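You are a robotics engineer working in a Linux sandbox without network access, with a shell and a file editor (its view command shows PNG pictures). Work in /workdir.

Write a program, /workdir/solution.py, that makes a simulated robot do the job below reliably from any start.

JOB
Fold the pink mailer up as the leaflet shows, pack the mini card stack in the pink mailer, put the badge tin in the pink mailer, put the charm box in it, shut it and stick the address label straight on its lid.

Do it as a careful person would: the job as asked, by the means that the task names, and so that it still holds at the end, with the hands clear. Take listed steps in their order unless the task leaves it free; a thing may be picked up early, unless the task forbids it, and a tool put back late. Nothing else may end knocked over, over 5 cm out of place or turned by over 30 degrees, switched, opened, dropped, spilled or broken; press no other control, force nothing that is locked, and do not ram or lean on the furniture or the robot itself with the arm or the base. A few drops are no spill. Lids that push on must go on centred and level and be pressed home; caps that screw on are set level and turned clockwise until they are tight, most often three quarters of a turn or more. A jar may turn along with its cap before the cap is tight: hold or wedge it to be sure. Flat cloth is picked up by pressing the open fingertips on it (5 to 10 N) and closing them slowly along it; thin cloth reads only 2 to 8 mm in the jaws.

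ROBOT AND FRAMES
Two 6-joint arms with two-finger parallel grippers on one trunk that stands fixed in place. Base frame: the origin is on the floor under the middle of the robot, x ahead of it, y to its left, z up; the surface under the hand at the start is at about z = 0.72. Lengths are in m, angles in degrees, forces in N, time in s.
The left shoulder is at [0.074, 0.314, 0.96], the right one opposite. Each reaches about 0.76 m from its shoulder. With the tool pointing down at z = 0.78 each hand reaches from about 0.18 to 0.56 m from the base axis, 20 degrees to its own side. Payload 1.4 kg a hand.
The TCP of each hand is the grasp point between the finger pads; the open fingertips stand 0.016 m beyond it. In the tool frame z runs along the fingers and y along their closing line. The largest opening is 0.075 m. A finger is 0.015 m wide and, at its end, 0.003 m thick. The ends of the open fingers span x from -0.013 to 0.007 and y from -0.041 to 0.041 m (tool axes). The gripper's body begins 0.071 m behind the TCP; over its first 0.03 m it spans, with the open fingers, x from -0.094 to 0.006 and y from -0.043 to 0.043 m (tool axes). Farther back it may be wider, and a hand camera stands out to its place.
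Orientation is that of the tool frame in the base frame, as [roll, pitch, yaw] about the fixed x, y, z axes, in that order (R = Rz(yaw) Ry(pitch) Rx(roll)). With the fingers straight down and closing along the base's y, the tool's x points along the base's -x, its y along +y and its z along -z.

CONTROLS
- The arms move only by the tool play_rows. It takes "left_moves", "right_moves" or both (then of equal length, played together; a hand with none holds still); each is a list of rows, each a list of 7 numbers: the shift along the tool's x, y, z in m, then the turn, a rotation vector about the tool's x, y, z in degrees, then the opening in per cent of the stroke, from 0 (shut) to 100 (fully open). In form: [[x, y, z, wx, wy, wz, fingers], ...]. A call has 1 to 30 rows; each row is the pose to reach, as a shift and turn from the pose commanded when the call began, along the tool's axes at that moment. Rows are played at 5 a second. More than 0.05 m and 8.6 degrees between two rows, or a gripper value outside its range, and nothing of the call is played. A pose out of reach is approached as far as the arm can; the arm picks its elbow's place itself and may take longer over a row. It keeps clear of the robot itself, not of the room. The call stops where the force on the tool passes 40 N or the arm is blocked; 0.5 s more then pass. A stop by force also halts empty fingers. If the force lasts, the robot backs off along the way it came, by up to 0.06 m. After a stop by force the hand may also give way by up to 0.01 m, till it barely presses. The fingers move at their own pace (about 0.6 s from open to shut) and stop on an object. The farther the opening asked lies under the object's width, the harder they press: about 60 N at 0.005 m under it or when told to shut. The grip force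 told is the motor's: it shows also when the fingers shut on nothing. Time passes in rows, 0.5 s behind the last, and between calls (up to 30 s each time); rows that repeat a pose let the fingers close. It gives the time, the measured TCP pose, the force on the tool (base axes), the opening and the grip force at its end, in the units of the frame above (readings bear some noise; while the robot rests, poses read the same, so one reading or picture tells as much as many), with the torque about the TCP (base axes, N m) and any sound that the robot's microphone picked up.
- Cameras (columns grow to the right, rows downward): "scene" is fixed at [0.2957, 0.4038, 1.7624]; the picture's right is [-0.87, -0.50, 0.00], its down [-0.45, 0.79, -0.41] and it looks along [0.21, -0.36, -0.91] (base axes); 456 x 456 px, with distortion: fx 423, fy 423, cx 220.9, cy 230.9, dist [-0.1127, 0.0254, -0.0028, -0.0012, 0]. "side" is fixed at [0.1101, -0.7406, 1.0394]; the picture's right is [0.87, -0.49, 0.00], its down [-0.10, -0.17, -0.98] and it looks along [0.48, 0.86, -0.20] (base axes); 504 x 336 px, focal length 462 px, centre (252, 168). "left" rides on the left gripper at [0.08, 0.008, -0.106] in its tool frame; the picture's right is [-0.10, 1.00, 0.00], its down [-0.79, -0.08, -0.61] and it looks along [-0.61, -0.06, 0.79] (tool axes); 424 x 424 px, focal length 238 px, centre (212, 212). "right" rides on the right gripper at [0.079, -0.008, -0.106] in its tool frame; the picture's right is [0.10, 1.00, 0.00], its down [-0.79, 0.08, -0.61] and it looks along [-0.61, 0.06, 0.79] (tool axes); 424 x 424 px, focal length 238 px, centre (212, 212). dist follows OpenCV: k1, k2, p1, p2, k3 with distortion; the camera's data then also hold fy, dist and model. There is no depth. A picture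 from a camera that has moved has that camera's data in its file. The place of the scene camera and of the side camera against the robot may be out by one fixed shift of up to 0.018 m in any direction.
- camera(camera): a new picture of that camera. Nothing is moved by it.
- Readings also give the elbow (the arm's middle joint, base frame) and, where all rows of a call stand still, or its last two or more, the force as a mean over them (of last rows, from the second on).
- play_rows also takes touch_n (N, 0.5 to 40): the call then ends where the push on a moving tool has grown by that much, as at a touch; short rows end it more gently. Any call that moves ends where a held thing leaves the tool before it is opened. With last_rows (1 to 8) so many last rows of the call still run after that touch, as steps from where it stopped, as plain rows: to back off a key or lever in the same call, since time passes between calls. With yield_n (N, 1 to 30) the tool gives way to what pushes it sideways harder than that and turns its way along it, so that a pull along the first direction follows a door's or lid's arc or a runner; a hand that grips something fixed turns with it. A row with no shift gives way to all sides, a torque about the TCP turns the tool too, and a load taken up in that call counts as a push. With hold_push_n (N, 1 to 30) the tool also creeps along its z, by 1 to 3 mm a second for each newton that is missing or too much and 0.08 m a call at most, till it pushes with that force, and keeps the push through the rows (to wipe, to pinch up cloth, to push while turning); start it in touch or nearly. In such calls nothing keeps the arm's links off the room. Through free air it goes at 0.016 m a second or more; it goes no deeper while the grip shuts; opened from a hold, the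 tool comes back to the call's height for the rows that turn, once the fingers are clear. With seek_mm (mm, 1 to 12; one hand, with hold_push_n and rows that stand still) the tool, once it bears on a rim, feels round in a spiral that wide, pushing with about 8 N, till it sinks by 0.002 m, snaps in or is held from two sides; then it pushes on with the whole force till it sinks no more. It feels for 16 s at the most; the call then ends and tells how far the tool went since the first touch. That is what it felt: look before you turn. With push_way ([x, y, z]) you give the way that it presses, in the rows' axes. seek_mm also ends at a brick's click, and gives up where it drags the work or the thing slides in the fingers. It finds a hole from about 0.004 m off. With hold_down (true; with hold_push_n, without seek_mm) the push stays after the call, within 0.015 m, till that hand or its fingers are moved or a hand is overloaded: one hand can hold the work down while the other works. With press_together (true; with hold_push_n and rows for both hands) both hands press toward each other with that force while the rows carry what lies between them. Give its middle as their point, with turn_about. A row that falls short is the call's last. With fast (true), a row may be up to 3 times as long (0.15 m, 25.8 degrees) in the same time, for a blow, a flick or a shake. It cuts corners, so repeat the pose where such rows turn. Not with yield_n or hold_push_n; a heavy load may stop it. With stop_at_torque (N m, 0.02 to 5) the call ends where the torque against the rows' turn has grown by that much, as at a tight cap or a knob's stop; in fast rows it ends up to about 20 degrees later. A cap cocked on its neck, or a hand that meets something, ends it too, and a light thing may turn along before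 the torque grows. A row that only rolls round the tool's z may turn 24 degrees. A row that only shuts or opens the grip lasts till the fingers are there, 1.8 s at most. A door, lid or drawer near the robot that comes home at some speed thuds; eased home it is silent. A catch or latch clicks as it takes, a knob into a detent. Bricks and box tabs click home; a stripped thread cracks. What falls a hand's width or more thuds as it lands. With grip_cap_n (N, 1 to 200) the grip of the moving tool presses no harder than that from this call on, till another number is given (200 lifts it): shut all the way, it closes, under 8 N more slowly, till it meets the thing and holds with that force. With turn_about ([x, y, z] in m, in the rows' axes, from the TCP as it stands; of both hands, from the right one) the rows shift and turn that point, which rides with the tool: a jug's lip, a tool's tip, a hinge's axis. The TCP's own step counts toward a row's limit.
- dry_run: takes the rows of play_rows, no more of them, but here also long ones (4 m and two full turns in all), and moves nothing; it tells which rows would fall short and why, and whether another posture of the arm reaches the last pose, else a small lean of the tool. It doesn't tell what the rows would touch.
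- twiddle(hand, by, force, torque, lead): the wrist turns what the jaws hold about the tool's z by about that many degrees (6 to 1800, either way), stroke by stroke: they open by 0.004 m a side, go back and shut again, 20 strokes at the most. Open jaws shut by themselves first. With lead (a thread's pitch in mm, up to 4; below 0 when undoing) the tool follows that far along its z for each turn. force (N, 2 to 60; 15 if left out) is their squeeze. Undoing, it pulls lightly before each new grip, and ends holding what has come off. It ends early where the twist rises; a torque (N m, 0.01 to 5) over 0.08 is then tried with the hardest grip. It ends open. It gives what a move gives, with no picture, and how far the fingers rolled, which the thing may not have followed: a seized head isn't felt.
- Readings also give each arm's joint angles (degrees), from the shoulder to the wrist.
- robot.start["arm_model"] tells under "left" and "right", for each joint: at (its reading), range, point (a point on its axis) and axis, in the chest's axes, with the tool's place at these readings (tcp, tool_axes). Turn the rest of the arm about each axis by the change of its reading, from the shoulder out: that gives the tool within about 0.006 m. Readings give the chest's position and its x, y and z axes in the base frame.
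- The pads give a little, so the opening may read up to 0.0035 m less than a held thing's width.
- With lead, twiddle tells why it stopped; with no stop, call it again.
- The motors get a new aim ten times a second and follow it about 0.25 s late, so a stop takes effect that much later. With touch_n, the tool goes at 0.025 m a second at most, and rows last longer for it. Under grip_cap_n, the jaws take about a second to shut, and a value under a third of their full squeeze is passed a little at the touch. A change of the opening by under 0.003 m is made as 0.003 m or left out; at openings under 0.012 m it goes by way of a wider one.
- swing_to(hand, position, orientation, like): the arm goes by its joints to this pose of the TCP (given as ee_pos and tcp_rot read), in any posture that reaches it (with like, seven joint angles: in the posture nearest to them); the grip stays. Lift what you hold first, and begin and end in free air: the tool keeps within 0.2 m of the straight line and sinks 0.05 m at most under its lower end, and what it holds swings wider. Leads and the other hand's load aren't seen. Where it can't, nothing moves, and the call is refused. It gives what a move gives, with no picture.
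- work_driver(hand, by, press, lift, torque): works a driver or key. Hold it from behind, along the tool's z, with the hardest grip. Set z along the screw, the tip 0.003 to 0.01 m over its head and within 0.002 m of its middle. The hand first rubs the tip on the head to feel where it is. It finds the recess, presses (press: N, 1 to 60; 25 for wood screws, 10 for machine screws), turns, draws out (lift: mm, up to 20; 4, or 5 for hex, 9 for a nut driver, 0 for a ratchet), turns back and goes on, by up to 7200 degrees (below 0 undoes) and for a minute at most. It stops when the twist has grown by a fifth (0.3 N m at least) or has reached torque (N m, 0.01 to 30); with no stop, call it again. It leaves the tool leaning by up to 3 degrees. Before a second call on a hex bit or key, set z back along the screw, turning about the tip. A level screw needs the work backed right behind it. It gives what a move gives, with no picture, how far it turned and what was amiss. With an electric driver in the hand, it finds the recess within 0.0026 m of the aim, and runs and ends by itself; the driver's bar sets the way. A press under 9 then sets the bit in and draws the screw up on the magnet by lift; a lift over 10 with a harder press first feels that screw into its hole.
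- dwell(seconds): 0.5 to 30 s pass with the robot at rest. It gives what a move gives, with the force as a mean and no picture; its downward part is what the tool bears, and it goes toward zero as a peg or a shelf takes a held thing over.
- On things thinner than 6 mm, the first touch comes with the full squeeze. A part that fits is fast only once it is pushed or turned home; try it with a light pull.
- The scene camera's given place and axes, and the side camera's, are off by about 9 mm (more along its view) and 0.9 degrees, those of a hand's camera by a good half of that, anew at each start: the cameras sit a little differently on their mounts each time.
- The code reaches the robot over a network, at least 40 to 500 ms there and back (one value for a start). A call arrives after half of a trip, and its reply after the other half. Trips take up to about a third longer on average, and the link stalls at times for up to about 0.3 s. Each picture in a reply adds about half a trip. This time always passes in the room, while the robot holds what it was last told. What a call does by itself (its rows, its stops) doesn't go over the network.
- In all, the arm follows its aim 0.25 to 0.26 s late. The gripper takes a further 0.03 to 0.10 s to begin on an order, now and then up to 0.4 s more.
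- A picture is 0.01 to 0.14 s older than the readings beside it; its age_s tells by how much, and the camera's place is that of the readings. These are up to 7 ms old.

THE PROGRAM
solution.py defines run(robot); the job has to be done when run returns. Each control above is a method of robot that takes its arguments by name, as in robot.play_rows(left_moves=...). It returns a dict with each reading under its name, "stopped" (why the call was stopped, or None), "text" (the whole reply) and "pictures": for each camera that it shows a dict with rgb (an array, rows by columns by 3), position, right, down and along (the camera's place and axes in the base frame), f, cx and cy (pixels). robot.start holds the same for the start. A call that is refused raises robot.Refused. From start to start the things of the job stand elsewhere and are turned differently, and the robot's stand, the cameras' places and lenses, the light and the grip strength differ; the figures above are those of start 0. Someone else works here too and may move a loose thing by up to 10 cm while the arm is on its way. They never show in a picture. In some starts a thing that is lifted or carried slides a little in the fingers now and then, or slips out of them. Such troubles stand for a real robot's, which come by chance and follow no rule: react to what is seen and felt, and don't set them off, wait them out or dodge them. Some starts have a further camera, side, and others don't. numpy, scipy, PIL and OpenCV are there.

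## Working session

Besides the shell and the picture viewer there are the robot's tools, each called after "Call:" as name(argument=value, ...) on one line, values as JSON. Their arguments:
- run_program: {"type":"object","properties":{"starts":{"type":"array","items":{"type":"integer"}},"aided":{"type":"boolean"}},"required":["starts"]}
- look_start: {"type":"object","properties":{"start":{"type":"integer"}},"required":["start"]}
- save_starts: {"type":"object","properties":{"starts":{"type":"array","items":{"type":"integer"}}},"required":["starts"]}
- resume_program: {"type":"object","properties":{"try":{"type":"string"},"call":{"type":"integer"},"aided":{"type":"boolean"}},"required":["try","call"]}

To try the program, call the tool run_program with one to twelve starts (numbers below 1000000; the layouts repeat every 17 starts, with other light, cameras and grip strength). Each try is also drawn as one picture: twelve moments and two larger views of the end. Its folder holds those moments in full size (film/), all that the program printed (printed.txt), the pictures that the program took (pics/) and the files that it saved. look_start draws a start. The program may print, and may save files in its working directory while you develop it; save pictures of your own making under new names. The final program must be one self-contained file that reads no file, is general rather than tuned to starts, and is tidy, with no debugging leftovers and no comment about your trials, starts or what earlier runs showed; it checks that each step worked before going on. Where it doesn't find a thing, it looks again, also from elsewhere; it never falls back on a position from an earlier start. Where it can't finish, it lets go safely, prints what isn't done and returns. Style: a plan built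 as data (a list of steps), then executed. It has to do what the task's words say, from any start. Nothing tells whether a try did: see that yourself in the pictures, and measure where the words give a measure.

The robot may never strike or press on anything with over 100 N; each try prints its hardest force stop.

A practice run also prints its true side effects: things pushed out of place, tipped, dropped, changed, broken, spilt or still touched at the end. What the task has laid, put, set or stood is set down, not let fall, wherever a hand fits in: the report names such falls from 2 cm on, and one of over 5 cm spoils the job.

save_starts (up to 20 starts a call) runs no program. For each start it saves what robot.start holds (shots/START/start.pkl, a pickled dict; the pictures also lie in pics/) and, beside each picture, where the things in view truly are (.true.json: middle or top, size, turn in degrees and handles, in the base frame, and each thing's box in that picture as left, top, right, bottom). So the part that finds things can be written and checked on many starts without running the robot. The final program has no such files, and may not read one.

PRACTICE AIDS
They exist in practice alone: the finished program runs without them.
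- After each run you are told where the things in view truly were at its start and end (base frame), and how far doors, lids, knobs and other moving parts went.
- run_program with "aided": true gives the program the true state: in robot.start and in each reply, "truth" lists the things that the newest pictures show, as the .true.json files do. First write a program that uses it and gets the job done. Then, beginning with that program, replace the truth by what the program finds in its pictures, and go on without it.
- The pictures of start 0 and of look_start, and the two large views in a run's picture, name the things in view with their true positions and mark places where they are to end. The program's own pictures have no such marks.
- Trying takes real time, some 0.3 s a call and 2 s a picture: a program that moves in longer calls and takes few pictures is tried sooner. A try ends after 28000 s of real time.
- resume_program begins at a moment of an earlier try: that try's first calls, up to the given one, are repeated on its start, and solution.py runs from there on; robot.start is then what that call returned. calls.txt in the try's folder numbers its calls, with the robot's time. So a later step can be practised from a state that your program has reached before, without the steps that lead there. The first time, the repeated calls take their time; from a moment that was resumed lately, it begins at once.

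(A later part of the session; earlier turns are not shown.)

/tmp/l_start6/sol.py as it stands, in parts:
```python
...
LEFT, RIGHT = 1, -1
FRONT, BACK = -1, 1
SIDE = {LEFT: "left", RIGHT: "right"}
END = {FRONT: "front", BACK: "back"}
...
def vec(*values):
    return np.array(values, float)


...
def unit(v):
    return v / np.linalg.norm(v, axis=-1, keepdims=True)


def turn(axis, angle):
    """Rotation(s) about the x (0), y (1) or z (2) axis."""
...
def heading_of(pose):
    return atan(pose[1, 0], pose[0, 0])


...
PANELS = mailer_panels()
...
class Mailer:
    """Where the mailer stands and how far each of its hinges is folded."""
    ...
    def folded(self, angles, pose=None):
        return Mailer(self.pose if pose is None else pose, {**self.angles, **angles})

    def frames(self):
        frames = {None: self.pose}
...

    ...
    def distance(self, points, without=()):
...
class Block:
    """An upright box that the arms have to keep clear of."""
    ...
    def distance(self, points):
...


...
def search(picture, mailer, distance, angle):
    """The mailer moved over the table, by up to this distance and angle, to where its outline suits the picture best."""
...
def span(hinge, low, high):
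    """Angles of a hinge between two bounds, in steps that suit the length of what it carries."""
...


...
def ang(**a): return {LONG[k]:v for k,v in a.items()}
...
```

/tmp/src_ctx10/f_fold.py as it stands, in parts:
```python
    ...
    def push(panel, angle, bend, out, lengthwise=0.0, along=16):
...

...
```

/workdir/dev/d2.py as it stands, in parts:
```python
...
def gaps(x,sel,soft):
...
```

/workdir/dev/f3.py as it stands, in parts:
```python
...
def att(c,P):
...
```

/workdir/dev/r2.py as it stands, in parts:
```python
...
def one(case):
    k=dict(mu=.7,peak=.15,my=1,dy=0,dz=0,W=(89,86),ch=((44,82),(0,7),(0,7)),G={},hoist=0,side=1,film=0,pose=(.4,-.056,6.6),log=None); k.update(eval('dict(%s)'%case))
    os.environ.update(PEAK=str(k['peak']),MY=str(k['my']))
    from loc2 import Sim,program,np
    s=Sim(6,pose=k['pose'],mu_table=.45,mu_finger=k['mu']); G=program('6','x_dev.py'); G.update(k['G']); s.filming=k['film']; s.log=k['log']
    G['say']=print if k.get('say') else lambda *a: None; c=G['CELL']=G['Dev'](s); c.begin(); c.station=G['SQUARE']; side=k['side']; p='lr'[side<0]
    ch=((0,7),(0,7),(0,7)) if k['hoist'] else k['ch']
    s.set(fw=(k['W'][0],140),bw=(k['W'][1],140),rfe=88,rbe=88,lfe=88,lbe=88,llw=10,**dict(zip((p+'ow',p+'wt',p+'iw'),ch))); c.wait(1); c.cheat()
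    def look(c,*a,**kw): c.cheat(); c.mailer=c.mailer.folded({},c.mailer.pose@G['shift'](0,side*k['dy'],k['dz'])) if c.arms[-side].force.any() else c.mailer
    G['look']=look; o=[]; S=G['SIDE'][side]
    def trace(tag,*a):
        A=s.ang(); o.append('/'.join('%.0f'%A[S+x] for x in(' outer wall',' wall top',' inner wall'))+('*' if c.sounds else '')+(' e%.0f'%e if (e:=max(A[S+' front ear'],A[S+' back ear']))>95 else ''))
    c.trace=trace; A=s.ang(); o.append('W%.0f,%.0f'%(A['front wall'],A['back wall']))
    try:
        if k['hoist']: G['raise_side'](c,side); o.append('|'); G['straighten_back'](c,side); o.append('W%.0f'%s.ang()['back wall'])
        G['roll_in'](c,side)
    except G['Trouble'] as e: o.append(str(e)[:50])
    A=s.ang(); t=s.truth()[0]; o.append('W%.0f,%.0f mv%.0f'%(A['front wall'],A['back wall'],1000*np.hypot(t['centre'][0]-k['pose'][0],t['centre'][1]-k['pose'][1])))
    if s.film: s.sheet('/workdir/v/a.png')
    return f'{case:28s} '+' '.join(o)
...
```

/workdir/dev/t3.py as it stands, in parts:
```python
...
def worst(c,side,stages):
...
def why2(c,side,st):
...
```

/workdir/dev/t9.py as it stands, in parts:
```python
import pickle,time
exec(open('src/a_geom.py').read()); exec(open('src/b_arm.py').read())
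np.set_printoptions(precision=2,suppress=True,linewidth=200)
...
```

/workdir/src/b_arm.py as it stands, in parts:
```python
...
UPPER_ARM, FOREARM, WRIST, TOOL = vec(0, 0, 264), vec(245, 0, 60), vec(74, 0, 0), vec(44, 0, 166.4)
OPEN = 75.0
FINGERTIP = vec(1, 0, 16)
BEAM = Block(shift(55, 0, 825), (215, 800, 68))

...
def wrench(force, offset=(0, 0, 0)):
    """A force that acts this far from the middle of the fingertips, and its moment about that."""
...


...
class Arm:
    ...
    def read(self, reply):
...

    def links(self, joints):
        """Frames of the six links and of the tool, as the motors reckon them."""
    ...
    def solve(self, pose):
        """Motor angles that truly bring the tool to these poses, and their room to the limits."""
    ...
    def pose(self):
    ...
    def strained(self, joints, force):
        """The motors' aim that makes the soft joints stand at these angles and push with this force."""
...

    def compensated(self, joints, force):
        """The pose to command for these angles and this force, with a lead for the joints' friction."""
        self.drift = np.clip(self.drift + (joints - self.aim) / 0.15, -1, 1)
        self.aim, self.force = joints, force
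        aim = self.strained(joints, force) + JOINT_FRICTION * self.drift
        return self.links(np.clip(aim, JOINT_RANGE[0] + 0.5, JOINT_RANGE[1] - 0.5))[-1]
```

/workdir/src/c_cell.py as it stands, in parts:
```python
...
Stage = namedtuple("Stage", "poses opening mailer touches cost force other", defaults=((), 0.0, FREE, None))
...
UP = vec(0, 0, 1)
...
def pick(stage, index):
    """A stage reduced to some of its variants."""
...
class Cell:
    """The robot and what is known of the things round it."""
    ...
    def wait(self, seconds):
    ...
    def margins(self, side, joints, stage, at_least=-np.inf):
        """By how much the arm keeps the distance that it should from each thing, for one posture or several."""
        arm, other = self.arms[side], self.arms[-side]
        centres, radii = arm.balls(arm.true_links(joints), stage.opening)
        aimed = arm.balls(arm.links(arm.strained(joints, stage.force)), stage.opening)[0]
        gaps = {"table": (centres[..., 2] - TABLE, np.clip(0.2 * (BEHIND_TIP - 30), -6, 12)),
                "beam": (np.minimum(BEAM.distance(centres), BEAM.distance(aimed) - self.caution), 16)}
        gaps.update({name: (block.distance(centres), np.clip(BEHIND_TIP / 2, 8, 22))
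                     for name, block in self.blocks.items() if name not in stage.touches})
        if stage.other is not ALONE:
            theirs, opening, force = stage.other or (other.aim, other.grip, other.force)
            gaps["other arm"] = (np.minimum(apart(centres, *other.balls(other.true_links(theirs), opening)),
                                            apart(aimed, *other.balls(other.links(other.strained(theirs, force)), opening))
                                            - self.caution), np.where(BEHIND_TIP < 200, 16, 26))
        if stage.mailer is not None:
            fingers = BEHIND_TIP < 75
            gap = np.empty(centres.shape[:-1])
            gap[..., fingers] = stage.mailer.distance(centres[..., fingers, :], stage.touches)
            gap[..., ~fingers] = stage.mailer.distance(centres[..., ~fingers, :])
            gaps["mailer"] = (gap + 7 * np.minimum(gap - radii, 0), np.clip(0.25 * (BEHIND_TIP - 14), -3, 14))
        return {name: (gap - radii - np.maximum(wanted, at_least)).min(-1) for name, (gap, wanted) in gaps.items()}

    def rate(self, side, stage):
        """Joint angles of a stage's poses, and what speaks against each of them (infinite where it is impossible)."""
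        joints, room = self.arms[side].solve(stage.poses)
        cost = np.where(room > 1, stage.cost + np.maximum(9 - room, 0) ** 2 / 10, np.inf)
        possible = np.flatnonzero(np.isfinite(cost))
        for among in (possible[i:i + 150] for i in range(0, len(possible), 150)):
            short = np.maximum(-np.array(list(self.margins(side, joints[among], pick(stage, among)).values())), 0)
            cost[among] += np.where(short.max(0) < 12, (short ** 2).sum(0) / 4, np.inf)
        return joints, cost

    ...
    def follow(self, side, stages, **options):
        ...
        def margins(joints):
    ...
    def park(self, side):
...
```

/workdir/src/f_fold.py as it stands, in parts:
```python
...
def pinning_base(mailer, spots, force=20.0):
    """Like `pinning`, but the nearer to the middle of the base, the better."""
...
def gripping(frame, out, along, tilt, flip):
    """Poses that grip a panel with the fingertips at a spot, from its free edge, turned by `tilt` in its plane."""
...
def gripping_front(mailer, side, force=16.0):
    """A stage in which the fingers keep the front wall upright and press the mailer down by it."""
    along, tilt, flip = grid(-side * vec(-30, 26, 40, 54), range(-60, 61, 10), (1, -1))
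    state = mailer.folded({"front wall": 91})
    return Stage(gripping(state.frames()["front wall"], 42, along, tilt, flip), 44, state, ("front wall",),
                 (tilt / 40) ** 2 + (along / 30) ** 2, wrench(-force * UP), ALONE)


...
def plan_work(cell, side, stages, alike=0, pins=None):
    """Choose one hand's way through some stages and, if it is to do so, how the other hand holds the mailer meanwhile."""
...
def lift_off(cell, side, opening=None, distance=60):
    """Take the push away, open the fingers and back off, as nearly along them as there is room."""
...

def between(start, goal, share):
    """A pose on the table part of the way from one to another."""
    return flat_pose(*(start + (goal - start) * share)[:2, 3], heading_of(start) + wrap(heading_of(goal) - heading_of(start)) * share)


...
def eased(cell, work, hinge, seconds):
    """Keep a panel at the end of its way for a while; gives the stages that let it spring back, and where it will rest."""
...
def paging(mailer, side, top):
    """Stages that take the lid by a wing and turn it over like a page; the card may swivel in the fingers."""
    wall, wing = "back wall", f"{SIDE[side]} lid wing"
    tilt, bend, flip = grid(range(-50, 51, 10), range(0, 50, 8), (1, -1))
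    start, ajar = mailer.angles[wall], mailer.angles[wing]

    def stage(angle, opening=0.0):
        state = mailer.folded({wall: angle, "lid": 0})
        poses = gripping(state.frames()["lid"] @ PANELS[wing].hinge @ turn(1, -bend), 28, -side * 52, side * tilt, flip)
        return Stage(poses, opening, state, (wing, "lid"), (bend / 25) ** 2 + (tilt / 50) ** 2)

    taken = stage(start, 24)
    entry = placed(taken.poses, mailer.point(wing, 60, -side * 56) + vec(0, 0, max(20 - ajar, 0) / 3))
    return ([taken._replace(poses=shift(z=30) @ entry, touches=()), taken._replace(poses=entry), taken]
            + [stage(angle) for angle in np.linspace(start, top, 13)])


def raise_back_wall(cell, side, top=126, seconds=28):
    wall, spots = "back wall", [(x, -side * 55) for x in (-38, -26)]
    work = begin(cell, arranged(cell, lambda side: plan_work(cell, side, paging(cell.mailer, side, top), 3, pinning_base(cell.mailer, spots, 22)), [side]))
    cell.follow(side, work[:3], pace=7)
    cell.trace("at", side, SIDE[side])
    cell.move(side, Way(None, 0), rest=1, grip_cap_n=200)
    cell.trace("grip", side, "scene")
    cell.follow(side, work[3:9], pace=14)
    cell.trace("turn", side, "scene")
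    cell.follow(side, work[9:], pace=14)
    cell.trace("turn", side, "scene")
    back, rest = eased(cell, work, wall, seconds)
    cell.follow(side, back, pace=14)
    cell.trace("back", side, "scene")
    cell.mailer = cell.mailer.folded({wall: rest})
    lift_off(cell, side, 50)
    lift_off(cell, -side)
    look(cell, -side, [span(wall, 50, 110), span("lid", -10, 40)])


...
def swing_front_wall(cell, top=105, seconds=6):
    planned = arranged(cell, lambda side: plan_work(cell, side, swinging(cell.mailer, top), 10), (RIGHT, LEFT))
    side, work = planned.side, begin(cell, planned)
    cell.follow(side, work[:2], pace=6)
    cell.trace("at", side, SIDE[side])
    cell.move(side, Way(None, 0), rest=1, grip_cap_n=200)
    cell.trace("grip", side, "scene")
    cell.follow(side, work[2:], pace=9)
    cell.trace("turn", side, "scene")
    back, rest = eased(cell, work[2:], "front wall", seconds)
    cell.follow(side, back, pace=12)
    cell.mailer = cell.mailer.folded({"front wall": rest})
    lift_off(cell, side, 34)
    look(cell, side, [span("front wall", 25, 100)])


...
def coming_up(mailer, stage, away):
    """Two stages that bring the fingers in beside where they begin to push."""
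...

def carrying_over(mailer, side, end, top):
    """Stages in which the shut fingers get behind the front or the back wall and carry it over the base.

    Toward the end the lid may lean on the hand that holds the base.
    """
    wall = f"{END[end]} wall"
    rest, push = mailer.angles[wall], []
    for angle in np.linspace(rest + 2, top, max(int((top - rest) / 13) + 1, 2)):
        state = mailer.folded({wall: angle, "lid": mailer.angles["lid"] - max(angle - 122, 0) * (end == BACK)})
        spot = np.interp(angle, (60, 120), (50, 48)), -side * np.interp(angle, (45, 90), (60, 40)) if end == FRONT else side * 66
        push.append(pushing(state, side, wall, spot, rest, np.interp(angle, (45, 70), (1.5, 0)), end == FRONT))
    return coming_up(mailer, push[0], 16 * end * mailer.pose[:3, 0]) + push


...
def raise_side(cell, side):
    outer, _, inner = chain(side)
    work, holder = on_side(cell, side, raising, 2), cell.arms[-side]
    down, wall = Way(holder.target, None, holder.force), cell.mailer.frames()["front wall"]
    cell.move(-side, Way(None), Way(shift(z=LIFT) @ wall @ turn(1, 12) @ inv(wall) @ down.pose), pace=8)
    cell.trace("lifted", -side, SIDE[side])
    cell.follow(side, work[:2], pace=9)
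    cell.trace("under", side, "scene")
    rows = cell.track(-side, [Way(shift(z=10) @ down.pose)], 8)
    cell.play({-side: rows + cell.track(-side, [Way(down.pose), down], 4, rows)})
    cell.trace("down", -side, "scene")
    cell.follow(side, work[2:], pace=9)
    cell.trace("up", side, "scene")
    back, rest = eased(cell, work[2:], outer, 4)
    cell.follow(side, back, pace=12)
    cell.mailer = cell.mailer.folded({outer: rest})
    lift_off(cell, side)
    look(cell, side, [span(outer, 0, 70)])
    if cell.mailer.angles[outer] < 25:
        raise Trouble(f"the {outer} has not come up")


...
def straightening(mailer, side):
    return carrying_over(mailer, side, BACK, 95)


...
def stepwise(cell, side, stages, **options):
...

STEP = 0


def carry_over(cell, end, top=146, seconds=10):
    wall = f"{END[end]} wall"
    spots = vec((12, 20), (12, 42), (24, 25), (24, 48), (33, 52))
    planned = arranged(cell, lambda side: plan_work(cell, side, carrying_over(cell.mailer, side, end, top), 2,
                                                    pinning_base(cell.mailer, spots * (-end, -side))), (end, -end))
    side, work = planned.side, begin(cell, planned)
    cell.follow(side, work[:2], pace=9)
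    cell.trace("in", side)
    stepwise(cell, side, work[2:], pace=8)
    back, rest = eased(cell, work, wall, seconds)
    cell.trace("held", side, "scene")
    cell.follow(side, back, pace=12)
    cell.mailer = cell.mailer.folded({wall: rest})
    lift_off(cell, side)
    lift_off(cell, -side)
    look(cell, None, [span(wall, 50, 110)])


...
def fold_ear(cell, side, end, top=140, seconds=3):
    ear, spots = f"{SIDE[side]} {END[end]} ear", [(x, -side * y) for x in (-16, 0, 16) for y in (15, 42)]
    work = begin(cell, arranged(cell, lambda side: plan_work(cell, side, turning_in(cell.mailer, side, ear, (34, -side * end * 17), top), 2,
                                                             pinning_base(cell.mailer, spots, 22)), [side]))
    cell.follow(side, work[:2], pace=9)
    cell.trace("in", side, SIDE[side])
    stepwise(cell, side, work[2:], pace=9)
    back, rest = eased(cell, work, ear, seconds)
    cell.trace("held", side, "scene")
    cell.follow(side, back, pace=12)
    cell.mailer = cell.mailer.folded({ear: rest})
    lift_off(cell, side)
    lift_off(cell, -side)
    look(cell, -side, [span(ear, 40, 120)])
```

```bash
cd /workdir && cat dev/tr.sh; dev/tr.sh 047 | cut -c1-150 | head -120; cat src/g_pack.py
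```

```text
#!/bin/bash
# tr.sh RUN: steps with troubles
cd /workdir; for d in runs/$1_*; do echo -n "${d##*start}: "; awk '/^>>/{s=$0; sub(/>> /,"",s)} /TROUBLE/{t=$0; sub(/ *TROUBLE /,"",t); gsub(/the /,"",t); printf "[%s: %s] ", s, substr(t,1,46)} /SOUND/{printf "<%s %s> ", s, $4} /Error/{print}' $d/out.txt; echo; done
0: [pry left inner wall: a move fell short] [roll_in 1: left wall has sprung open] [roll_in 1: left wall has sprung open] [roll_in -1: arms cannot get
1: [fold_ear -1 1: arms cannot get at work] [fold_ear -1 1: arms cannot get at work] [roll_in 1: left wall has sprung open] [roll_in 1: a move ended e
10: [pry front wall: a move fell short] [pry front wall: arms cannot get at work] [raise_back_wall 1 126: arms cannot get at work] [raise_back_wall 1 
11: [pry left lid wing: a move ended early (stopped in row 2 (right ha] [roll_in 1: left wall has sprung open] [roll_in 1: left wall has sprung open] 
12: [fold_ear -1 1: arms cannot get at work] [fold_ear 1 -1: a move ended early (stopped in row 8 (left han] [roll_in 1: a move fell short] [roll_in 1
13: [roll_in 1: left wall has sprung open] [roll_in 1: left wall has sprung open] [roll_in -1: right wall has sprung open] [roll_in -1: a move ended e
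14: [pry left inner wall: a move fell short] [roll_in 1: left wall has sprung open] [roll_in 1: left wall has sprung open] [roll_in -1: right wall has
15: [carry_over -1 146: a move ended early (stopped in row 18 (left ha] [fold_ear -1 1: arms cannot get at work] [pry left inner wall: a move fell sho
3: [swing_front_wall 100 4: mailer has moved] [roll_in 1: left wall has sprung open] [roll_in 1: left wall has sprung open] [roll_in -1: right wall ha
4: [pry left lid wing: a move ended early (stopped in row 7 (right ha] [carry_over 1 146: arms cannot get at work] [carry_over 1 146: arms cannot get 
6: [pry left lid wing: a move ended early (stopped in row 7 (right ha] [pry left lid wing: a move ended early (stopped in row 7 (right ha] [carry_over
8: [pry left lid wing: a move ended early (stopped in row 1 (right ha] [roll_in 1: left wall has sprung open] [roll_in 1: a move fell short] [roll_in 
# ---------------------------------------------------------------- packing

SLACK = 7.0


def carrying(cell, side, *legs):
    """Work of several legs, with free travel between them, in which a hand keeps the same grip on a thing."""
    legs = [[stage._replace(other=ALONE) for stage in leg] for leg in legs]
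    cost = sum(cell.rate_alike(side, leg)[1] for leg in legs)
    if not np.isfinite(cost).any():
        raise Trouble(f"no clear way for the {SIDE[side]} hand")
    return Work(cost.min(), side, [[pick(stage, cost.argmin()) for stage in leg] for leg in legs], None, cell.mailer)


def in_mailer(cell, point):
    return (np.abs(apply(inv(cell.mailer.pose), point)[:2]) < (HALF_DEPTH, WING_HINGE)).all()


def pile(cell):
    """The pose of an item set on what lies in the middle of the mailer already, in the mailer's frame."""
    tops = [pose[2, 3] + MAT_TOP + ITEM_HEIGHT for pose in cell.packed.values() if np.linalg.norm(pose[:2, 3]) < 60]
    return flat_pose(7, 0, 90, max(tops + [CARD]) - MAT_TOP)


def fetching(cell, name, lengthwise):
    """Stages that take an item by two sides, and stages that set it on the pile in the mailer, leaning away from the lid."""
    width, disc = THINGS[name].size[0 if lengthwise else 1], not THINGS[name].ranges[2]
    yaw, nod, cant, fin = grid(range(90 * lengthwise, 360, 30 if disc else 180), range(0, 64, 7), range(-12, 13, 3), (90, -90))
    opening, cost = min(width + 20, OPEN), ((nod - 14) / 14) ** 2 + (cant / 2.5) ** 2 + 8 * lengthwise
    take = skimming(turn(0, cant) @ attitude(0, 0, nod), (MAT_TOP + 3) * UP, 0, opening)
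    take = cell.places[name] @ turn(2, yaw) @ shift(z=-0.4 * np.abs(cant)) @ take
    lay = skimming(turn(1, -7) @ attitude(fin, fin, np.minimum(nod, 42)), (MAT_TOP + 5) * UP, 0, width)
    lay = cell.mailer.pose @ shift(*pile(cell)[:3, 3]) @ lay
    over = shift(z=WALL_HEIGHT + 22 - MAT_TOP - pile(cell)[2, 3] + np.maximum(nod - 42, 0)) @ shift(*-6 * cell.mailer.pose[:3, 0]) @ lay
    yielding = cell.mailer.folded({"front wall": 84, "lid": min(cell.mailer.angles["lid"], 0) - 5, "tuck flap": min(cell.mailer.angles["tuck flap"], 0) - 10})
    return ([Stage(shift(z=height) @ take @ shift(z=-back), opening, cell.mailer, (name, "mat"), cost)
             for height, back in ((15, 40), (0, 0), (12, 0), (30, 55))],
            [Stage(poses, width + SLACK, yielding, ("front wall", "back wall", "lid", "base"))
             for poses in (shift(*-25 * cell.mailer.pose[:3, 0] + 10 * UP) @ over, over, lay)])


def plan_packing(cell, side, name):
    length, width = THINGS[name].size[:2]
    work = easiest(lambda lengthwise: carrying(cell, side, *fetching(cell, name, lengthwise)), (False, True)[:1 + (width < length < OPEN - 10)])
    if work is None:
        raise Trouble(f"the {SIDE[side]} hand cannot get at the {name}")
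    return work


def spot(cell, side, name):
    """Find a thing anew: with a hand's camera or, failing that, with the scene camera and the arms out of the way."""
    picture = photograph(cell, side)
    pose = locate(picture, THINGS[name], cell.places[name], (120, 120, THINGS[name].ranges[2]))
    cell.found(picture, name, pose)
    if pose is not None:
        return note_place(cell, name, pose)
    for hand in SIDE:
        cell.park(hand)
    if survey(cell, photograph(cell), [name]):
        raise Trouble(f"the {name} is not seen")
    cell.travel(side, cell.arms[side].target)


def approach(cell, side, name):
    """Bring a hand over an item, going by its own camera; gives the stages that take it and those that lay it down."""
    for _ in range(4):
        expected, (take, lay) = cell.places[name], plan_packing(cell, side, name).stages
        cell.travel(side, take[0].poses, take[0].opening)
        spot(cell, side, name)
        if remoteness(expected, cell.places[name]) < 25 and np.allclose(cell.arms[side].target, take[0].poses, atol=3):
            return [stage._replace(poses=cell.places[name] @ inv(expected) @ stage.poses) for stage in take], lay
    raise Trouble(f"the {name} does not stay where it was seen")


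def pack(cell, name):
    side = arranged(cell, lambda side: plan_packing(cell, side, name), (LEFT, RIGHT)).side
    cell.park(-side)
    take, lay = approach(cell, side, name)
    arm, planned = cell.arms[side], lay[0].mailer

    def check_grip():
        if abs(arm.width + SLACK - lay[0].opening) > 6:
            raise Trouble(f"the {name} is not in the fingers")

    rows = cell.track(side, [Way(shift(z=8) @ take[1].poses @ shift(z=-16))], 10)
    cell.play({side: rows + cell.track(side, ways_of(take[1:2]), 4, rows)})
    cell.trace("at", side, SIDE[side])
    cell.move(side, Way(None, 0), rest=6, grip_cap_n=18)
    cell.trace("grip", side, SIDE[side])
    check_grip()
    cell.move(side, *[Way(stage.poses) for stage in take[2:]], pace=12)
    cell.blocks.pop(name)
    arm.burden = np.r_[FINGERTIP - (0, 0, 6), THINGS[name].size[0] / 2]
    cell.travel(side, lay[0].poses, pace=9)
    check_grip()
    look(cell, side)
    lay = following(cell, lay, planned)
    rows = cell.track(side, [Way(lay[1].poses), Way(shift(z=12) @ lay[2].poses)], 8)
    cell.play({side: rows + cell.track(side, [Way(lay[2].poses)], 4, rows)})
    cell.trace("down", side, SIDE[side])
    check_grip()
    cell.move(side, Way(None, lay[0].opening), rest=2, grip_cap_n=200)
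    arm.burden = EMPTY
    cell.follow(side, lay[1::-1], pace=10)
    cell.move(side, Way(None, OPEN))
    picture = photograph(cell, side)
    pose = locate(picture, THINGS[name], cell.mailer.pose @ pile(cell), (50, 70, THINGS[name].ranges[2]))
    cell.found(picture, name, pose)
    if pose is None or not in_mailer(cell, pose[:3, 3]):
        raise Trouble(f"the {name} is not seen in the mailer")
    cell.packed[name] = inv(cell.mailer.pose) @ pose


# ---------------------------------------------------------------- shutting

def gripping_lid(mailer, side):
    """A stage in which the fingers reach down over the tuck flap and grip the lid."""
    along, tilt, flip = grid(side * vec(0, 25, 50), range(-24, 25, 8), (1, -1))
    return Stage(gripping(mailer.frames()["lid"], LID_DEPTH - 9, along, tilt, flip), 40, mailer, ("lid", "tuck flap"),
                 (tilt / 16) ** 2 + (along / 25) ** 2, FREE, ALONE)


def follow_braced(cell, side, stages, pace, backed=None):
    """Follow stages while the other hand, which grips the work or stands behind it, pushes back as hard."""
    arm, other = cell.arms[side], cell.arms[-side]
    rows = cell.track(side, ways_of(stages), pace)
    levers = apply(arm.true_links(np.array([joints for joints, _, _ in rows]))[-1], FINGERTIP) - apply(other.target, FINGERTIP)
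    back = cell.mailer.pose[:3, 0]
    cell.play({side: rows, -side: [(other.aim, other.grip, wrench(-force[:3], lever) if backed is None else wrench(-back * max(force[:3] @ back, 0)))
                                   for (_, _, force), lever in zip(rows, levers)]})


def fold_wing(cell, side, top=172, seconds=10):
    wing = f"{SIDE[side]} lid wing"
    work = begin(cell, arranged(cell, lambda side: plan_work(cell, side, turning_in(cell.mailer, side, wing, (38, -side * 52), top), 2,
                                                             gripping_lid(cell.mailer, -side)), [side]))
    cell.follow(side, work[:2], pace=9)
    cell.trace("in", side, SIDE[side])
    follow_braced(cell, side, work[2:] + [work[-1]._replace(force=1.3 * work[-1].force)], 9)
    back, rest = eased(cell, work, wing, seconds)
    cell.trace("held", side, "scene")
    follow_braced(cell, side, back, 12)
    cell.mailer = cell.mailer.folded({wing: rest})
    lift_off(cell, side)
    lift_off(cell, -side, 40, 85)
    look(cell, None, [span(wing, 50, 130)])


def creasing(mailer, side, top):
    """Stages in which the fingers grip the tuck flap from its side and turn it down, leaning the lid back."""
    flap = "tuck flap"
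    out, tilt, flip = grid((24, 34), range(20, 111, 10), (1, -1))

    def stage(angle, opening=0.0):
        state = mailer.folded({flap: angle, "lid": mailer.angles["lid"] - 22 * angle / top})
        return Stage(gripping(state.frames()[flap], out, side * 58, side * tilt, flip), opening, state, (flap, f"{SIDE[side]} lid wing"),
                     ((tilt - 60) / 40) ** 2)

    around = stage(mailer.angles[flap], 34)
    return [around._replace(poses=around.poses @ shift(z=-55)), around] + [stage(angle) for angle in np.linspace(mailer.angles[flap], top, 9)]


def crease_tuck(cell, top=108, seconds=3):
    planned = arranged(cell, lambda side: plan_work(cell, side, creasing(cell.mailer, side, top), 10, gripping_front(cell.mailer, side, 6)), (RIGHT, LEFT))
    side, work = planned.side, begin(cell, planned)
    cell.follow(side, work[:2], pace=7)
    cell.trace("at", side, SIDE[side])
    cell.move(side, Way(None, 0), rest=1, grip_cap_n=200)
    cell.follow(side, work[2:], pace=9)
    cell.trace("turn", side, "scene")
    back, rest = eased(cell, work[2:], "tuck flap", seconds)
    cell.follow(side, back[:-1], pace=12)
    cell.mailer = cell.mailer.folded({"tuck flap": rest})
    lift_off(cell, side, 34)
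    lift_off(cell, -side, 34)
    look(cell, None, [span("tuck flap", 20, 90)])


def shutting(mailer, side):
    """Stages that pinch the tuck flap toward the lid, swing both down until the flap is behind the front wall, and press the lid home."""
    flap, upright, nods = "tuck flap", 90 - mailer.angles["back wall"], range(-45, 46, 5)
    ajar, bent, along = mailer.angles["lid"] - upright, mailer.angles[flap], side * 10

    def pinch(lid, tuck, slack):
        lid, tuck, out = max(lid, ajar + 3), max(tuck, bent + 2), 37
        state, lean = mailer.folded({"lid": lid + upright, flap: tuck}), max(lid + tuck / 2 - 95, 0)
        frames, point = state.frames(), state.point(flap, out, along, -CARD / 2)
        width = (apply(inv(frames["lid"]), point)[2] + CARD / 2) / cos(lid - lean)
        stage = straddling(state, point, 180, -lean, min(width + slack, OPEN), (flap, "lid", "front wall"), nods)
        across = resistance(flap, tuck, bent) / out
        lengthwise = (resistance("lid", lid + upright, ajar + upright) - across * (out + LID_DEPTH * cos(tuck))) / LID_DEPTH / sin(tuck)
        return stage._replace(force=wrench(frames[flap][:3, :3] @ vec(lengthwise, 0, across)))

    def press(lid, tuck, lean, opening, force):
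        state = mailer.folded({"lid": lid + upright, flap: tuck})
        stage = straddling(state, state.point("lid", LID_DEPTH - 36, along, -CARD / 2), 180, -lean, opening, (flap, "lid", "front wall"), nods, -1)
        return stage._replace(force=wrench(force * state.frames()["lid"][:3, 2]))

    stages = [pinch(*values) for values in ((0, 0, OPEN), (22, bent + 9, OPEN), (39, 77, OPEN), (45, 94, 25), (46, 114, 12), (52, 116, 4), (58, 116, 0), (66, 112, 0))]
    stages += [press(*values) for values in ((74, 100, 20, 45, 2), (80, 95, 12, 56, 2.5), (86, 92, 6, 70, 3), (91, 90, 5, OPEN, 4), (92, 90, 5, OPEN, 8))]
    return [Stage(shift(z=height) @ stages[0].poses, OPEN, mailer, (flap,)) for height in (45, 12)] + stages


def backing(mailer, side):
    """A stage in which the shut fingers stand behind the middle of the back wall."""
    return pushing(mailer, side, "back wall", (46, side * 8), mailer.angles["back wall"])._replace(other=ALONE)


def shut_lid(cell):
    planned = arranged(cell, lambda side: plan_work(cell, side, shutting(cell.mailer, side), 14, backing(cell.mailer, -side)), (RIGHT, LEFT))
    side, work = planned.side, begin(cell, planned)
    for a, b in ((0, 3), (3, 5), (5, 7), (7, 9), (9, 12), (12, 15)):
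        follow_braced(cell, side, work[a:b], 7, vec(1, 1, 0))
        cell.trace("shut", side, "scene")
        cell.trace("back", -side)
    cell.wait(2)
    cell.mailer = work[-1].mailer
    lift_off(cell, -side)
    lift_off(cell, side)
    look(cell, side, [[{"lid": 90, "tuck flap": 90}] + [{"lid": lid, "tuck flap": tuck} for lid in range(36, 90, 4) for tuck in range(40, 111, 10)]])
```

```bash
cd /workdir && grep -h "RESCUE\|LOOK FAILED" runs/047_*/out.txt | wc -l; grep -c "^   look" runs/047_*/out.txt | tr '\n' ' '; for d in runs/047_*; do awk -v d=${d##*start} '/^>>/{s=$0} /^>> roll_in 1/{exit} /RESCUE|LOOK FAILED/{print d, s, $0}' $d/out.txt; done | cut -c1-150; sed -n '/^def span/,$p' src/d_see.py
```

```text
163
runs/047_start0/out.txt:72 runs/047_start1/out.txt:60 runs/047_start10/out.txt:105 runs/047_start11/out.txt:90 runs/047_start12/out.txt:124 runs/047_start13/out.txt:92 runs/047_start14/out.txt:84 runs/047_start15/out.txt:244 runs/047_start3/out.txt:80 runs/047_start4/out.txt:76 runs/047_start6/out.txt:87 runs/047_start8/out.txt:83 0 >> fold_ear -1 -1    RESCUE {'rfe': (99, 83.4)}
0 >> fold_ear -1 1    RESCUE {'rbe': (88, 78.8)}
0 >> hoist 1    RESCUE {'liw': (33, 44.0)}
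1 >> raise_back_wall 1 126    RESCUE {'llw': (20, 11.4)}
1 >> fold_ear 1 -1    RESCUE {'lfe': (72, 83.3)}
1 >> hoist 1    RESCUE {'lwt': (17, 0.7), 'liw': (25, 37.5)}
10 >> swing_front_wall 112 20    RESCUE {'fw': (60, -0.0)}
10 >> hoist 1    RESCUE {'lwt': (20, 0.8), 'liw': (23, 38.0)}
11 >> raise_back_wall 1 126    RESCUE {'llw': (24, 15.6)}
11 >> fold_ear -1 -1    RESCUE {'rfe': (69, 85.2)}
11 >> fold_ear 1 -1    RESCUE {'lfe': (46, 79.2)}
11 >> hoist 1    RESCUE {'lwt': (14, 1.5), 'liw': (30, 40.2)}
12 >> raise_back_wall 1 126    RESCUE {'llw': (23, 10.6)}
12 >> swing_front_wall 112 20    RESCUE {'fw': (97, 54.6)}
12 >> fold_ear -1 -1    LOOK FAILED
12 >> fold_ear -1 -1    RESCUE {'rfe': (40, 83.5)}
12 >> fold_ear 1 -1    RESCUE {'lfe': (40, 11.1)}
12 >> fold_ear 1 1    RESCUE {'llw': (11, 45.8)}
12 >> hoist 1    LOOK FAILED
12 >> hoist 1    RESCUE {'fw': (62, 51.3), 'bw': (65, 51.2), 'lfe': (11, 34.5), 'low': (45, 25.3), 'lwt': (24, 1.5), 'liw': (24, 44.4)}
12 >> hoist 1    RESCUE [-4.9 11.6  0.3  0.3  0.3 -1.4]
13 >> raise_back_wall 1 126    RESCUE {'llw': (22, 9.9)}
13 >> carry_over -1 146    RESCUE [-8.1 -1.1  0.4  0.1  0.7  1.9]
13 >> fold_ear -1 -1    RESCUE {'fw': (87, 76.6), 'rfe': (75, 84.6)}
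13 >> fold_ear -1 1    RESCUE {'rbe': (54, 80.8)}
13 >> hoist 1    RESCUE {'lwt': (18, 1.0), 'liw': (30, 44.8)}
14 >> carry_over 1 146    LOOK FAILED
14 >> carry_over -1 146    RESCUE {'fw': (74, 84.2)}
14 >> fold_ear -1 -1    RESCUE {'rfe': (95, 81.5)}
14 >> fold_ear 1 -1    RESCUE {'lfe': (40, 79.2)}
14 >> fold_ear 1 1    RESCUE {'lbe': (96, 83.2)}
14 >> hoist 1    RESCUE {'lwt': (14, 0.8), 'liw': (30, 39.5)}
15 >> pry front wall    LOOK FAILED
15 >> carry_over 1 146    RESCUE [ -3.  -11.    2.9   0.6  -0.3  -1.2]
15 >> fold_ear -1 -1    LOOK FAILED
15 >> fold_ear -1 -1    RESCUE {'rfe': (72, 86.6)}
15 >> fold_ear 1 -1    RESCUE {'lfe': (121, -1.2)}
15 >> fold_ear 1 1    RESCUE {'bw': (68, 80.6), 'lbe': (117, -0.9), 'llw': (9, 32.6)}
15 >> hoist 1    RESCUE {'low': (45, 0.4)}
3 >> carry_over 1 146    LOOK FAILED
3 >> carry_over 1 146    RESCUE [ 38.7 -16.6   2.   -0.4   0.5  -1.2]
3 >> carry_over -1 146    RESCUE {'fw': (68, 83.1)}
3 >> hoist 1    RESCUE {'lwt': (18, 1.0), 'liw': (27, 41.4)}
4 >> raise_back_wall 1 126    RESCUE {'llw': (23, 10.6)}
4 >> fold_ear 1 -1    LOOK FAILED
4 >> fold_ear 1 -1    RESCUE {'fw': (85, 76.8)}
4 >> fold_ear 1 1    RESCUE {'llw': (11, 57.9)}
4 >> hoist 1    RESCUE {'lwt': (10, 1.0)}
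6 >> carry_over -1 146    RESCUE {'fw': (74, 83.8)}
6 >> fold_ear -1 -1    RESCUE {'fw': (85, 76.6), 'rfe': (77, 85.7)}
6 >> hoist 1    RESCUE {'lwt': (16, 1.0), 'liw': (31, 44.2)}
8 >> pry front wall    LOOK FAILED
8 >> pry front wall    RESCUE {'fw': (0, 9.3)}
8 >> raise_back_wall 1 126    RESCUE {'llw': (20, 10.0)}
8 >> fold_ear -1 -1    RESCUE {'fw': (84, 75.6), 'rfe': (76, 84.2)}
8 >> fold_ear -1 1    RESCUE {'rbe': (40, 80.0)}
8 >> hoist 1    RESCUE {'lwt': (16, 1.6), 'liw': (30, 42.0)}
def span(hinge, low, high):
    """Angles of a hinge between two bounds, in steps that suit the length of what it carries."""
    step = 2 if hinge in ("back wall", "lid") or "outer" in hinge else 3.5
    return [{hinge: angle} for angle in np.arange(low, high + 1, step)]


def follow_mailer(picture, mailer, choices, moved, height):
    """The mailer as a picture shows it, how well it does, and how unsure the pose and the angles then are."""
    hinges = {name: 0.7 + angle / 25 for name, angle in list(mailer.angles.items())[1:] if angle > 2}
    hinges.update({name: 12 for paths in choices for name in paths[0]})
    spread = np.r_[moved, moved, height, height / 3, height / 3, moved / 2]
    state = search(picture, mailer, moved, moved / 3) if moved > 10 else mailer
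    state = fit(picture, state, spread, hinges, (10, 7, 5))[0]
    for paths in choices:
        state = swept(picture, state, paths + [{}])
    guess = mailer.folded({name: state.angles[name] for paths in choices for name in paths[0]})
    state, information = fit(picture, guess, spread, hinges, (5, 4, 3, 3), state)
    doubts = np.sqrt(np.diag(inv(information + np.diag(np.r_[spread, list(hinges.values())] ** -2.0))))
    return state, agreement(picture, state), dict(zip(hinges, doubts[6:]), pose=np.linalg.norm(doubts[[0, 1, 5]]))


def look(cell, side=None, choices=(), moved=14.0):
    """Bring the model of the mailer up to date with a new picture, and give that picture.

    `choices` are lists of ways in which parts of it may be folded. If it is not where it was, it is looked for.
    """
    picture = photograph(cell, side)
    for far in (moved, 130):
        guess = cell.mailer if far == moved else search(photograph(cell), cell.mailer, far, 36)
        state, borne_out, doubts = follow_mailer(picture, guess, choices, max(moved, 14 * (far != moved)), 3.0 if side else 0.7)
        cell.looked(picture, state, borne_out, doubts)
        if borne_out.sum() > 25 and borne_out.mean() > 0.6:
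            cell.mailer = state
            return picture
    raise Trouble("the mailer is not made out")
```

```bash
cd /workdir && cp src/f_fold.py dev/f_fold_051.py && python3 - <<'E'
def sub(p,*pairs):
    s=open(p).read()
    for a,b in pairs:
        assert s.count(a)==1,(p,a,s.count(a))
        s=s.replace(a,b)
    open(p,'w').write(s)
sub('src/b_arm.py',
('''    def compensated(self, joints, force):
        """The pose to command for these angles and this force, with a lead for the joints' friction."""
''','''    def lag(self, joints, force):
        """How far the tool stays behind its command while it pushes with this force."""
        return np.linalg.norm((self.links(self.strained(joints, force))[-1] - self.links(joints)[-1])[..., :3, 3], axis=-1)

    def compensated(self, joints, force):
        """The pose to command for these angles and this force, with a lead for the joints' friction."""
        force = force * MOST_LAG / max(self.lag(joints, force), MOST_LAG)
'''),
('OPEN = 75.0\n','OPEN = 75.0\nMOST_LAG = 85.0     # a little more, and the robot takes the arm for blocked\n'))
sub('src/c_cell.py',
('''            short = np.maximum(-np.array(list(self.margins(side, joints[among], pick(stage, among)).values())), 0)
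            cost[among] += np.where(short.max(0) < 12, (short ** 2).sum(0) / 4, np.inf)
''','''            some = pick(stage, among)
            short = np.maximum(-np.array(list(self.margins(side, joints[among], some).values())), 0)
            cost[among] += np.where(short.max(0) < 12, (short ** 2).sum(0) / 4, np.inf) + (self.arms[side].lag(joints[among], some.force) / 65) ** 4
'''),
('''        return {name: (gap - radii - np.maximum(wanted, at_least)).min(-1) for name, (gap, wanted) in gaps.items()}
''','''        return {name: (gap - radii - np.maximum(wanted, at_least)).min(-1) * (2 if name in ("beam", "other arm") else 1)
                for name, (gap, wanted) in gaps.items()}
'''),
("BEAM.distance(aimed) - self.caution), 16)}","BEAM.distance(aimed) - self.caution), 18)}"))
sub('src/f_fold.py',
('state = mailer.folded({"front wall": 91})','state = mailer.folded({"front wall": 88})'),
('''def between(start, goal, share):''','''def review(cell, *choices):
    """See from above what some work has come to, with those hands out of the way that do not hold the mailer."""
    for side, arm in cell.arms.items():
        if not arm.force.any():
            cell.park(side)
    look(cell, None, choices)


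def between(start, goal, share):'''),
('''    """Stages that take the lid by a wing and turn it over like a page; the card may swivel in the fingers."""
''','''    """Stages that take the lid by a wing and turn it over like a page; the card may swivel in the fingers.

    On the way back the wing and the lid are bent a little outward, so that they will not be in the side wall's way.
    """
'''),
('''    def stage(angle, opening=0.0):
        state = mailer.folded({wall: angle, "lid": 0})
        poses = gripping(state.frames()["lid"] @ PANELS[wing].hinge @ turn(1, -bend), 28, -side * 52, side * tilt, flip)
        return Stage(poses, opening, state, (wing, "lid"), (bend / 25) ** 2 + (tilt / 50) ** 2)
''','''    def stage(angle, opening=0.0, lid=0.0, least=0.0):
        state = mailer.folded({wall: angle, "lid": lid, wing: least})
        poses = gripping(state.frames()["lid"] @ PANELS[wing].hinge @ turn(1, -bend - least), 28, -side * 52, side * tilt, flip)
        return Stage(poses, opening, state, (wing, "lid"), (bend / (4 if least else 25)) ** 2 + (tilt / 50) ** 2)
'''),
('''    taken = stage(start, 24)
''','''    taken = stage(start, 24)._replace(mailer=mailer)
'''),
('''            + [stage(angle) for angle in np.linspace(start, top, 13)])
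''','''            + [stage(angle) for angle in np.linspace(start, top, 13)]
            + [stage(angle, 0, lid, -FLATTEN * share) for angle, lid, share in ((112, -10, 0.4), (98, -18, 1), (80, -12, 0.6), (62, -5, 0.2))])


FLATTEN = 30
'''),
('top=126, seconds=28):','top=120):'),
('''    cell.follow(side, work[9:], pace=14)
    cell.trace("turn", side, "scene")
    back, rest = eased(cell, work, wall, seconds)
    cell.follow(side, back, pace=14)
    cell.trace("back", side, "scene")
    cell.mailer = cell.mailer.folded({wall: rest})
    lift_off(cell, side, 50)
    lift_off(cell, -side)
    look(cell, -side, [span(wall, 50, 110), span("lid", -10, 40)])
''','''    cell.follow(side, work[9:16], pace=14)
    cell.wait(6)
    cell.trace("turn", side, "scene")
    cell.follow(side, work[16:18], pace=9)
    cell.wait(4)
    cell.trace("flat", side, "scene")
    cell.follow(side, work[18:], pace=12)
    cell.trace("back", side, "scene")
    cell.mailer = work[-1].mailer
    lift_off(cell, side, 50)
    lift_off(cell, -side)
    review(cell, span(wall, 0, 90))
'''),
('''    look(cell, side, [span("front wall", 25, 100)])''','''    review(cell, span("front wall", 0, 90))'''),
('''def carrying_over(mailer, side, end, top):''','''def carrying_over(mailer, side, end, top, weights=()):'''),
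('''    return coming_up(mailer, push[0], 16 * end * mailer.pose[:3, 0]) + push
''','''    down = wrench(unit(state.frames()[wall][:3, 2] - UP))
    return coming_up(mailer, push[0], 16 * end * mailer.pose[:3, 0]) + push + [push[-1]._replace(force=push[-1].force + weight * down) for weight in weights]
'''),
('''def carry_over(cell, end, top=146, seconds=10):''','''def carry_over(cell, end, top=141, seconds=30):'''),
('carrying_over(cell.mailer, side, end, top), 2,','carrying_over(cell.mailer, side, end, top, WEIGHTS), 2,'),
('''    stepwise(cell, side, work[2:], pace=8)
    back, rest = eased(cell, work, wall, seconds)
    cell.trace("held", side, "scene")
    cell.follow(side, back, pace=12)
    cell.mailer = cell.mailer.folded({wall: rest})
    lift_off(cell, side)
    lift_off(cell, -side)
    look(cell, None, [span(wall, 50, 110)])
''','''    cell.follow(side, work[2:-len(WEIGHTS)], pace=8)
    cell.trace("over", side, "scene")
    for stage in work[-len(WEIGHTS):]:
        cell.follow(side, [stage], pace=8)
        cell.trace("bear", side, "scene")
    back, rest = eased(cell, work, wall, seconds)
    cell.trace("held", side, "scene")
    cell.follow(side, back, pace=12)
    cell.mailer = cell.mailer.folded({wall: rest})
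    lift_off(cell, side)
    lift_off(cell, -side)
    review(cell, span(wall, 40, 100))
'''),
('STEP = 0\n','STEP = 0\nWEIGHTS = (3, 9, 16)\n'),
('''    cell.mailer = cell.mailer.folded({ear: rest})
    lift_off(cell, side)
    lift_off(cell, -side)
    look(cell, -side, [span(ear, 40, 120)])''','''    cell.mailer = cell.mailer.folded({ear: rest})
    lift_off(cell, side)
    lift_off(cell, -side)
    review(cell, span(f"{END[end]} wall", 60, 95), span(ear, 0, 110))'''),
('carrying_over(mailer, side, BACK, 95)','carrying_over(mailer, side, BACK, 91)'),
('''    look(cell, side, [span(outer, 0, 70)])''','''    review(cell, span(outer, 0, 70))'''),
)
sub('dev/r2.py',("k=dict(mu=.7,","k=dict(l=6,mu=.7,"),("s=Sim(6,pose","s=Sim(k['l'],pose"),("llw=10,","llw=-3,"))
E
cat > dev/ck.py <<'E'
"""load(run,start,step-regex) -> Cell at that checkpoint"""
from t3 import *
import re,glob
def load(run,start,step,last=True):
    L=[l.split() for l in open(f'/workdir/runs/{run}_start{start}/out.txt') if l.startswith('CHECKPOINT') and re.search(step,l)]
    d=pickle.load(open(f'/workdir/runs/{run}_start{start}/ck_{int(L[-1 if last else 0][1][1:]):04d}.pkl','rb'))
    c=Cell(R(start%17)); arms=d.pop('arms'); m=d.pop('mailer'); c.blocks={k:Block(*v) for k,v in d.pop('blocks').items()}; c.__dict__.update(d); c.mailer=Mailer(*m)
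    for k in SIDE: c.arms[k].__dict__.update(arms[k])
    return c
def where(c): return np.r_[c.mailer.pose[:2,3],heading_of(c.mailer.pose)].round()
E
cat > dev/t1.py <<'E'
from ck import *
from multiprocessing import Pool
def one(s):
    c=load('047',s,'pry left lid wing'); o=f'{s} {where(c)} '
    try: w=plan_work(c,LEFT,paging(c.mailer,LEFT,120),3,pinning_base(c.mailer,[(x,-55) for x in (-38,-26)],22)); o+=f'page {w.effort:.0f} {worst(c,LEFT,w.stages)} {att(c,w.stages[17].poses)}'
    except Trouble as e: o+=str(e)+why2(c,LEFT,paging(c.mailer,LEFT,120))
    c.mailer=c.mailer.folded(ang(bw=60,l=-5,llw=-5,fw=22)); spots = vec((12, 20), (12, 42), (24, 25), (24, 48), (33, 52))
    for end in (BACK,FRONT):
      for side in (end,):
        st=carrying_over(c.mailer,side,end,141,WEIGHTS)
        try:
            w=plan_work(c,side,st,2,pinning_base(c.mailer,spots*(-end,-side))); o+=f'\n    {end} {w.effort:.0f} {worst(c,side,w.stages)} '+' '.join(att(c,w.stages[i].poses) for i in (2,-4,-1))+f' lag {c.arms[side].lag(c.arms[side].solve(w.stages[-1].poses)[0],w.stages[-1].force):.0f} pin {att(c,w.pin.poses)}'
        except Trouble as e: o+=f'\n    {end} {e} '+why2(c,side,st)
      c.mailer=c.mailer.folded(ang(bw=84,fw=44))
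    return o.replace("'",'')
with Pool(2) as p:
    for r in p.imap(one,(0,1,3,4,6,8,11,12,13,14,15)): print(r)
E
cd dev; time python3 t1.py
```

```text
0 [398. -15.  28.] page 87 {room: (-5, 19)} -97/-107/73
    1 67 {table: (-7, 2), mailer: (-4, 2)} 0/-131/60 -20/-131/60 -20/-131/60 lag 79 pin -80/22/36
    -1 39 {} -80/40/48 -80/40/48 -80/40/48 lag 47 pin -120/-90/24
1 [ 415. -122.   25.] page 57 {room: (-2, 18)} -104/-113/84
    1 59 {mini card stack: (-5, 0), room: (-4, 0), table: (-9, 2), mat: (-2, 1), mailer: (-3, 2)} 0/-131/60 -20/-131/60 -20/-131/60 lag 104 pin -100/-0/36
    -1 48 {} -80/40/48 -80/40/48 -80/40/48 lag 39 pin -120/-90/24
3 [ 321. -138.   20.] page 70 {} -107/-117/64
    1 69 {mailer: (-8, 2)} 0/-140/48 0/-140/48 0/-140/48 lag 91 pin -100/22/36
    -1 50 {mailer: (-1, 2)} -100/60/24 -100/45/36 -100/45/36 lag 29 pin -120/-90/24
4 [394. -79.  32.] page 64 {} -105/-115/74
    1 53 {mailer: (-9, 2)} 0/-140/48 0/-140/48 0/-140/48 lag 90 pin -100/-0/36
    -1 43 {} -80/40/48 -80/40/48 -80/40/48 lag 42 pin -120/-90/24
6 [401. -46.  27.] page 105 {mat: (-9, 1), room: (-3, 19)} -97/-107/73
    1 64 {room: (-7, 0), mailer: (-9, 2)} 0/-140/48 0/-140/48 0/-140/48 lag 86 pin -100/-0/36
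    -1 45 {} -80/40/48 -80/40/48 -80/40/48 lag 48 pin -120/-90/24
8 [ 379. -145.   34.] page 63 {mat: (-3, 1)} -106/-115/74
    1 44 {room: (-2, 0), table: (-6, 1)} -20/-147/60 -40/-147/60 -40/-147/60 lag 96 pin -100/-0/36
    -1 46 {} -80/40/48 -80/40/48 -80/40/48 lag 36 pin -120/-90/24
11 [361. -99.  18.] page 79 {badge tin: (-2, 2), room: (-3, 19)} -97/-107/73
    1 75 {mini card stack: (-5, 0), room: (-1, 0), table: (-8, 2), mat: (-6, 1), mailer: (-4, 2)} 0/-131/60 -20/-131/60 -20/-131/60 lag 91 pin -80/22/36
    -1 46 {} -100/45/36 -100/45/36 -100/45/36 lag 32 pin -120/-90/24
12 [383. -50.  33.] page 77 {room: (-3, 18)} -106/-115/74
    1 51 {table: (-7, 1), mailer: (-4, 2)} 0/-131/60 -20/-131/60 -20/-131/60 lag 84 pin -100/-0/36
    -1 48 {room: (-4, 0), address label: (-4, 1)} -100/-0/36 -100/22/36 -100/22/36 lag 47 pin -120/-90/24
13 [ 365. -144.   31.] page 59 {} -105/-115/74
    1 42 {room: (-6, 0), table: (-5, 2)} -20/-147/60 -40/-147/60 -40/-147/60 lag 95 pin -100/-0/36
    -1 47 {} -80/40/48 -80/40/48 -80/40/48 lag 35 pin -120/-90/24
14 [385.   6.  24.] page 102 {mailer: (-2, 15), room: (-1, 19)} -98/-109/63
    1 no clear way for the left hand 2:{tab: -8, mai: -4}
    -1 38 {} -80/40/48 -80/40/48 -80/40/48 lag 55 pin -120/-90/24
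15 [394. -68.  29.] page 70 {room: (-4, 18)} -106/-115/74
    1 51 {table: (-7, 2), mailer: (-4, 2)} 0/-131/60 -20/-131/60 -20/-131/60 lag 88 pin -100/-0/36
    -1 41 {} -80/40/48 -80/40/48 -80/40/48 lag 42 pin -120/-90/24
real	0m46.294s
user	1m22.153s
sys	0m2.960s
```

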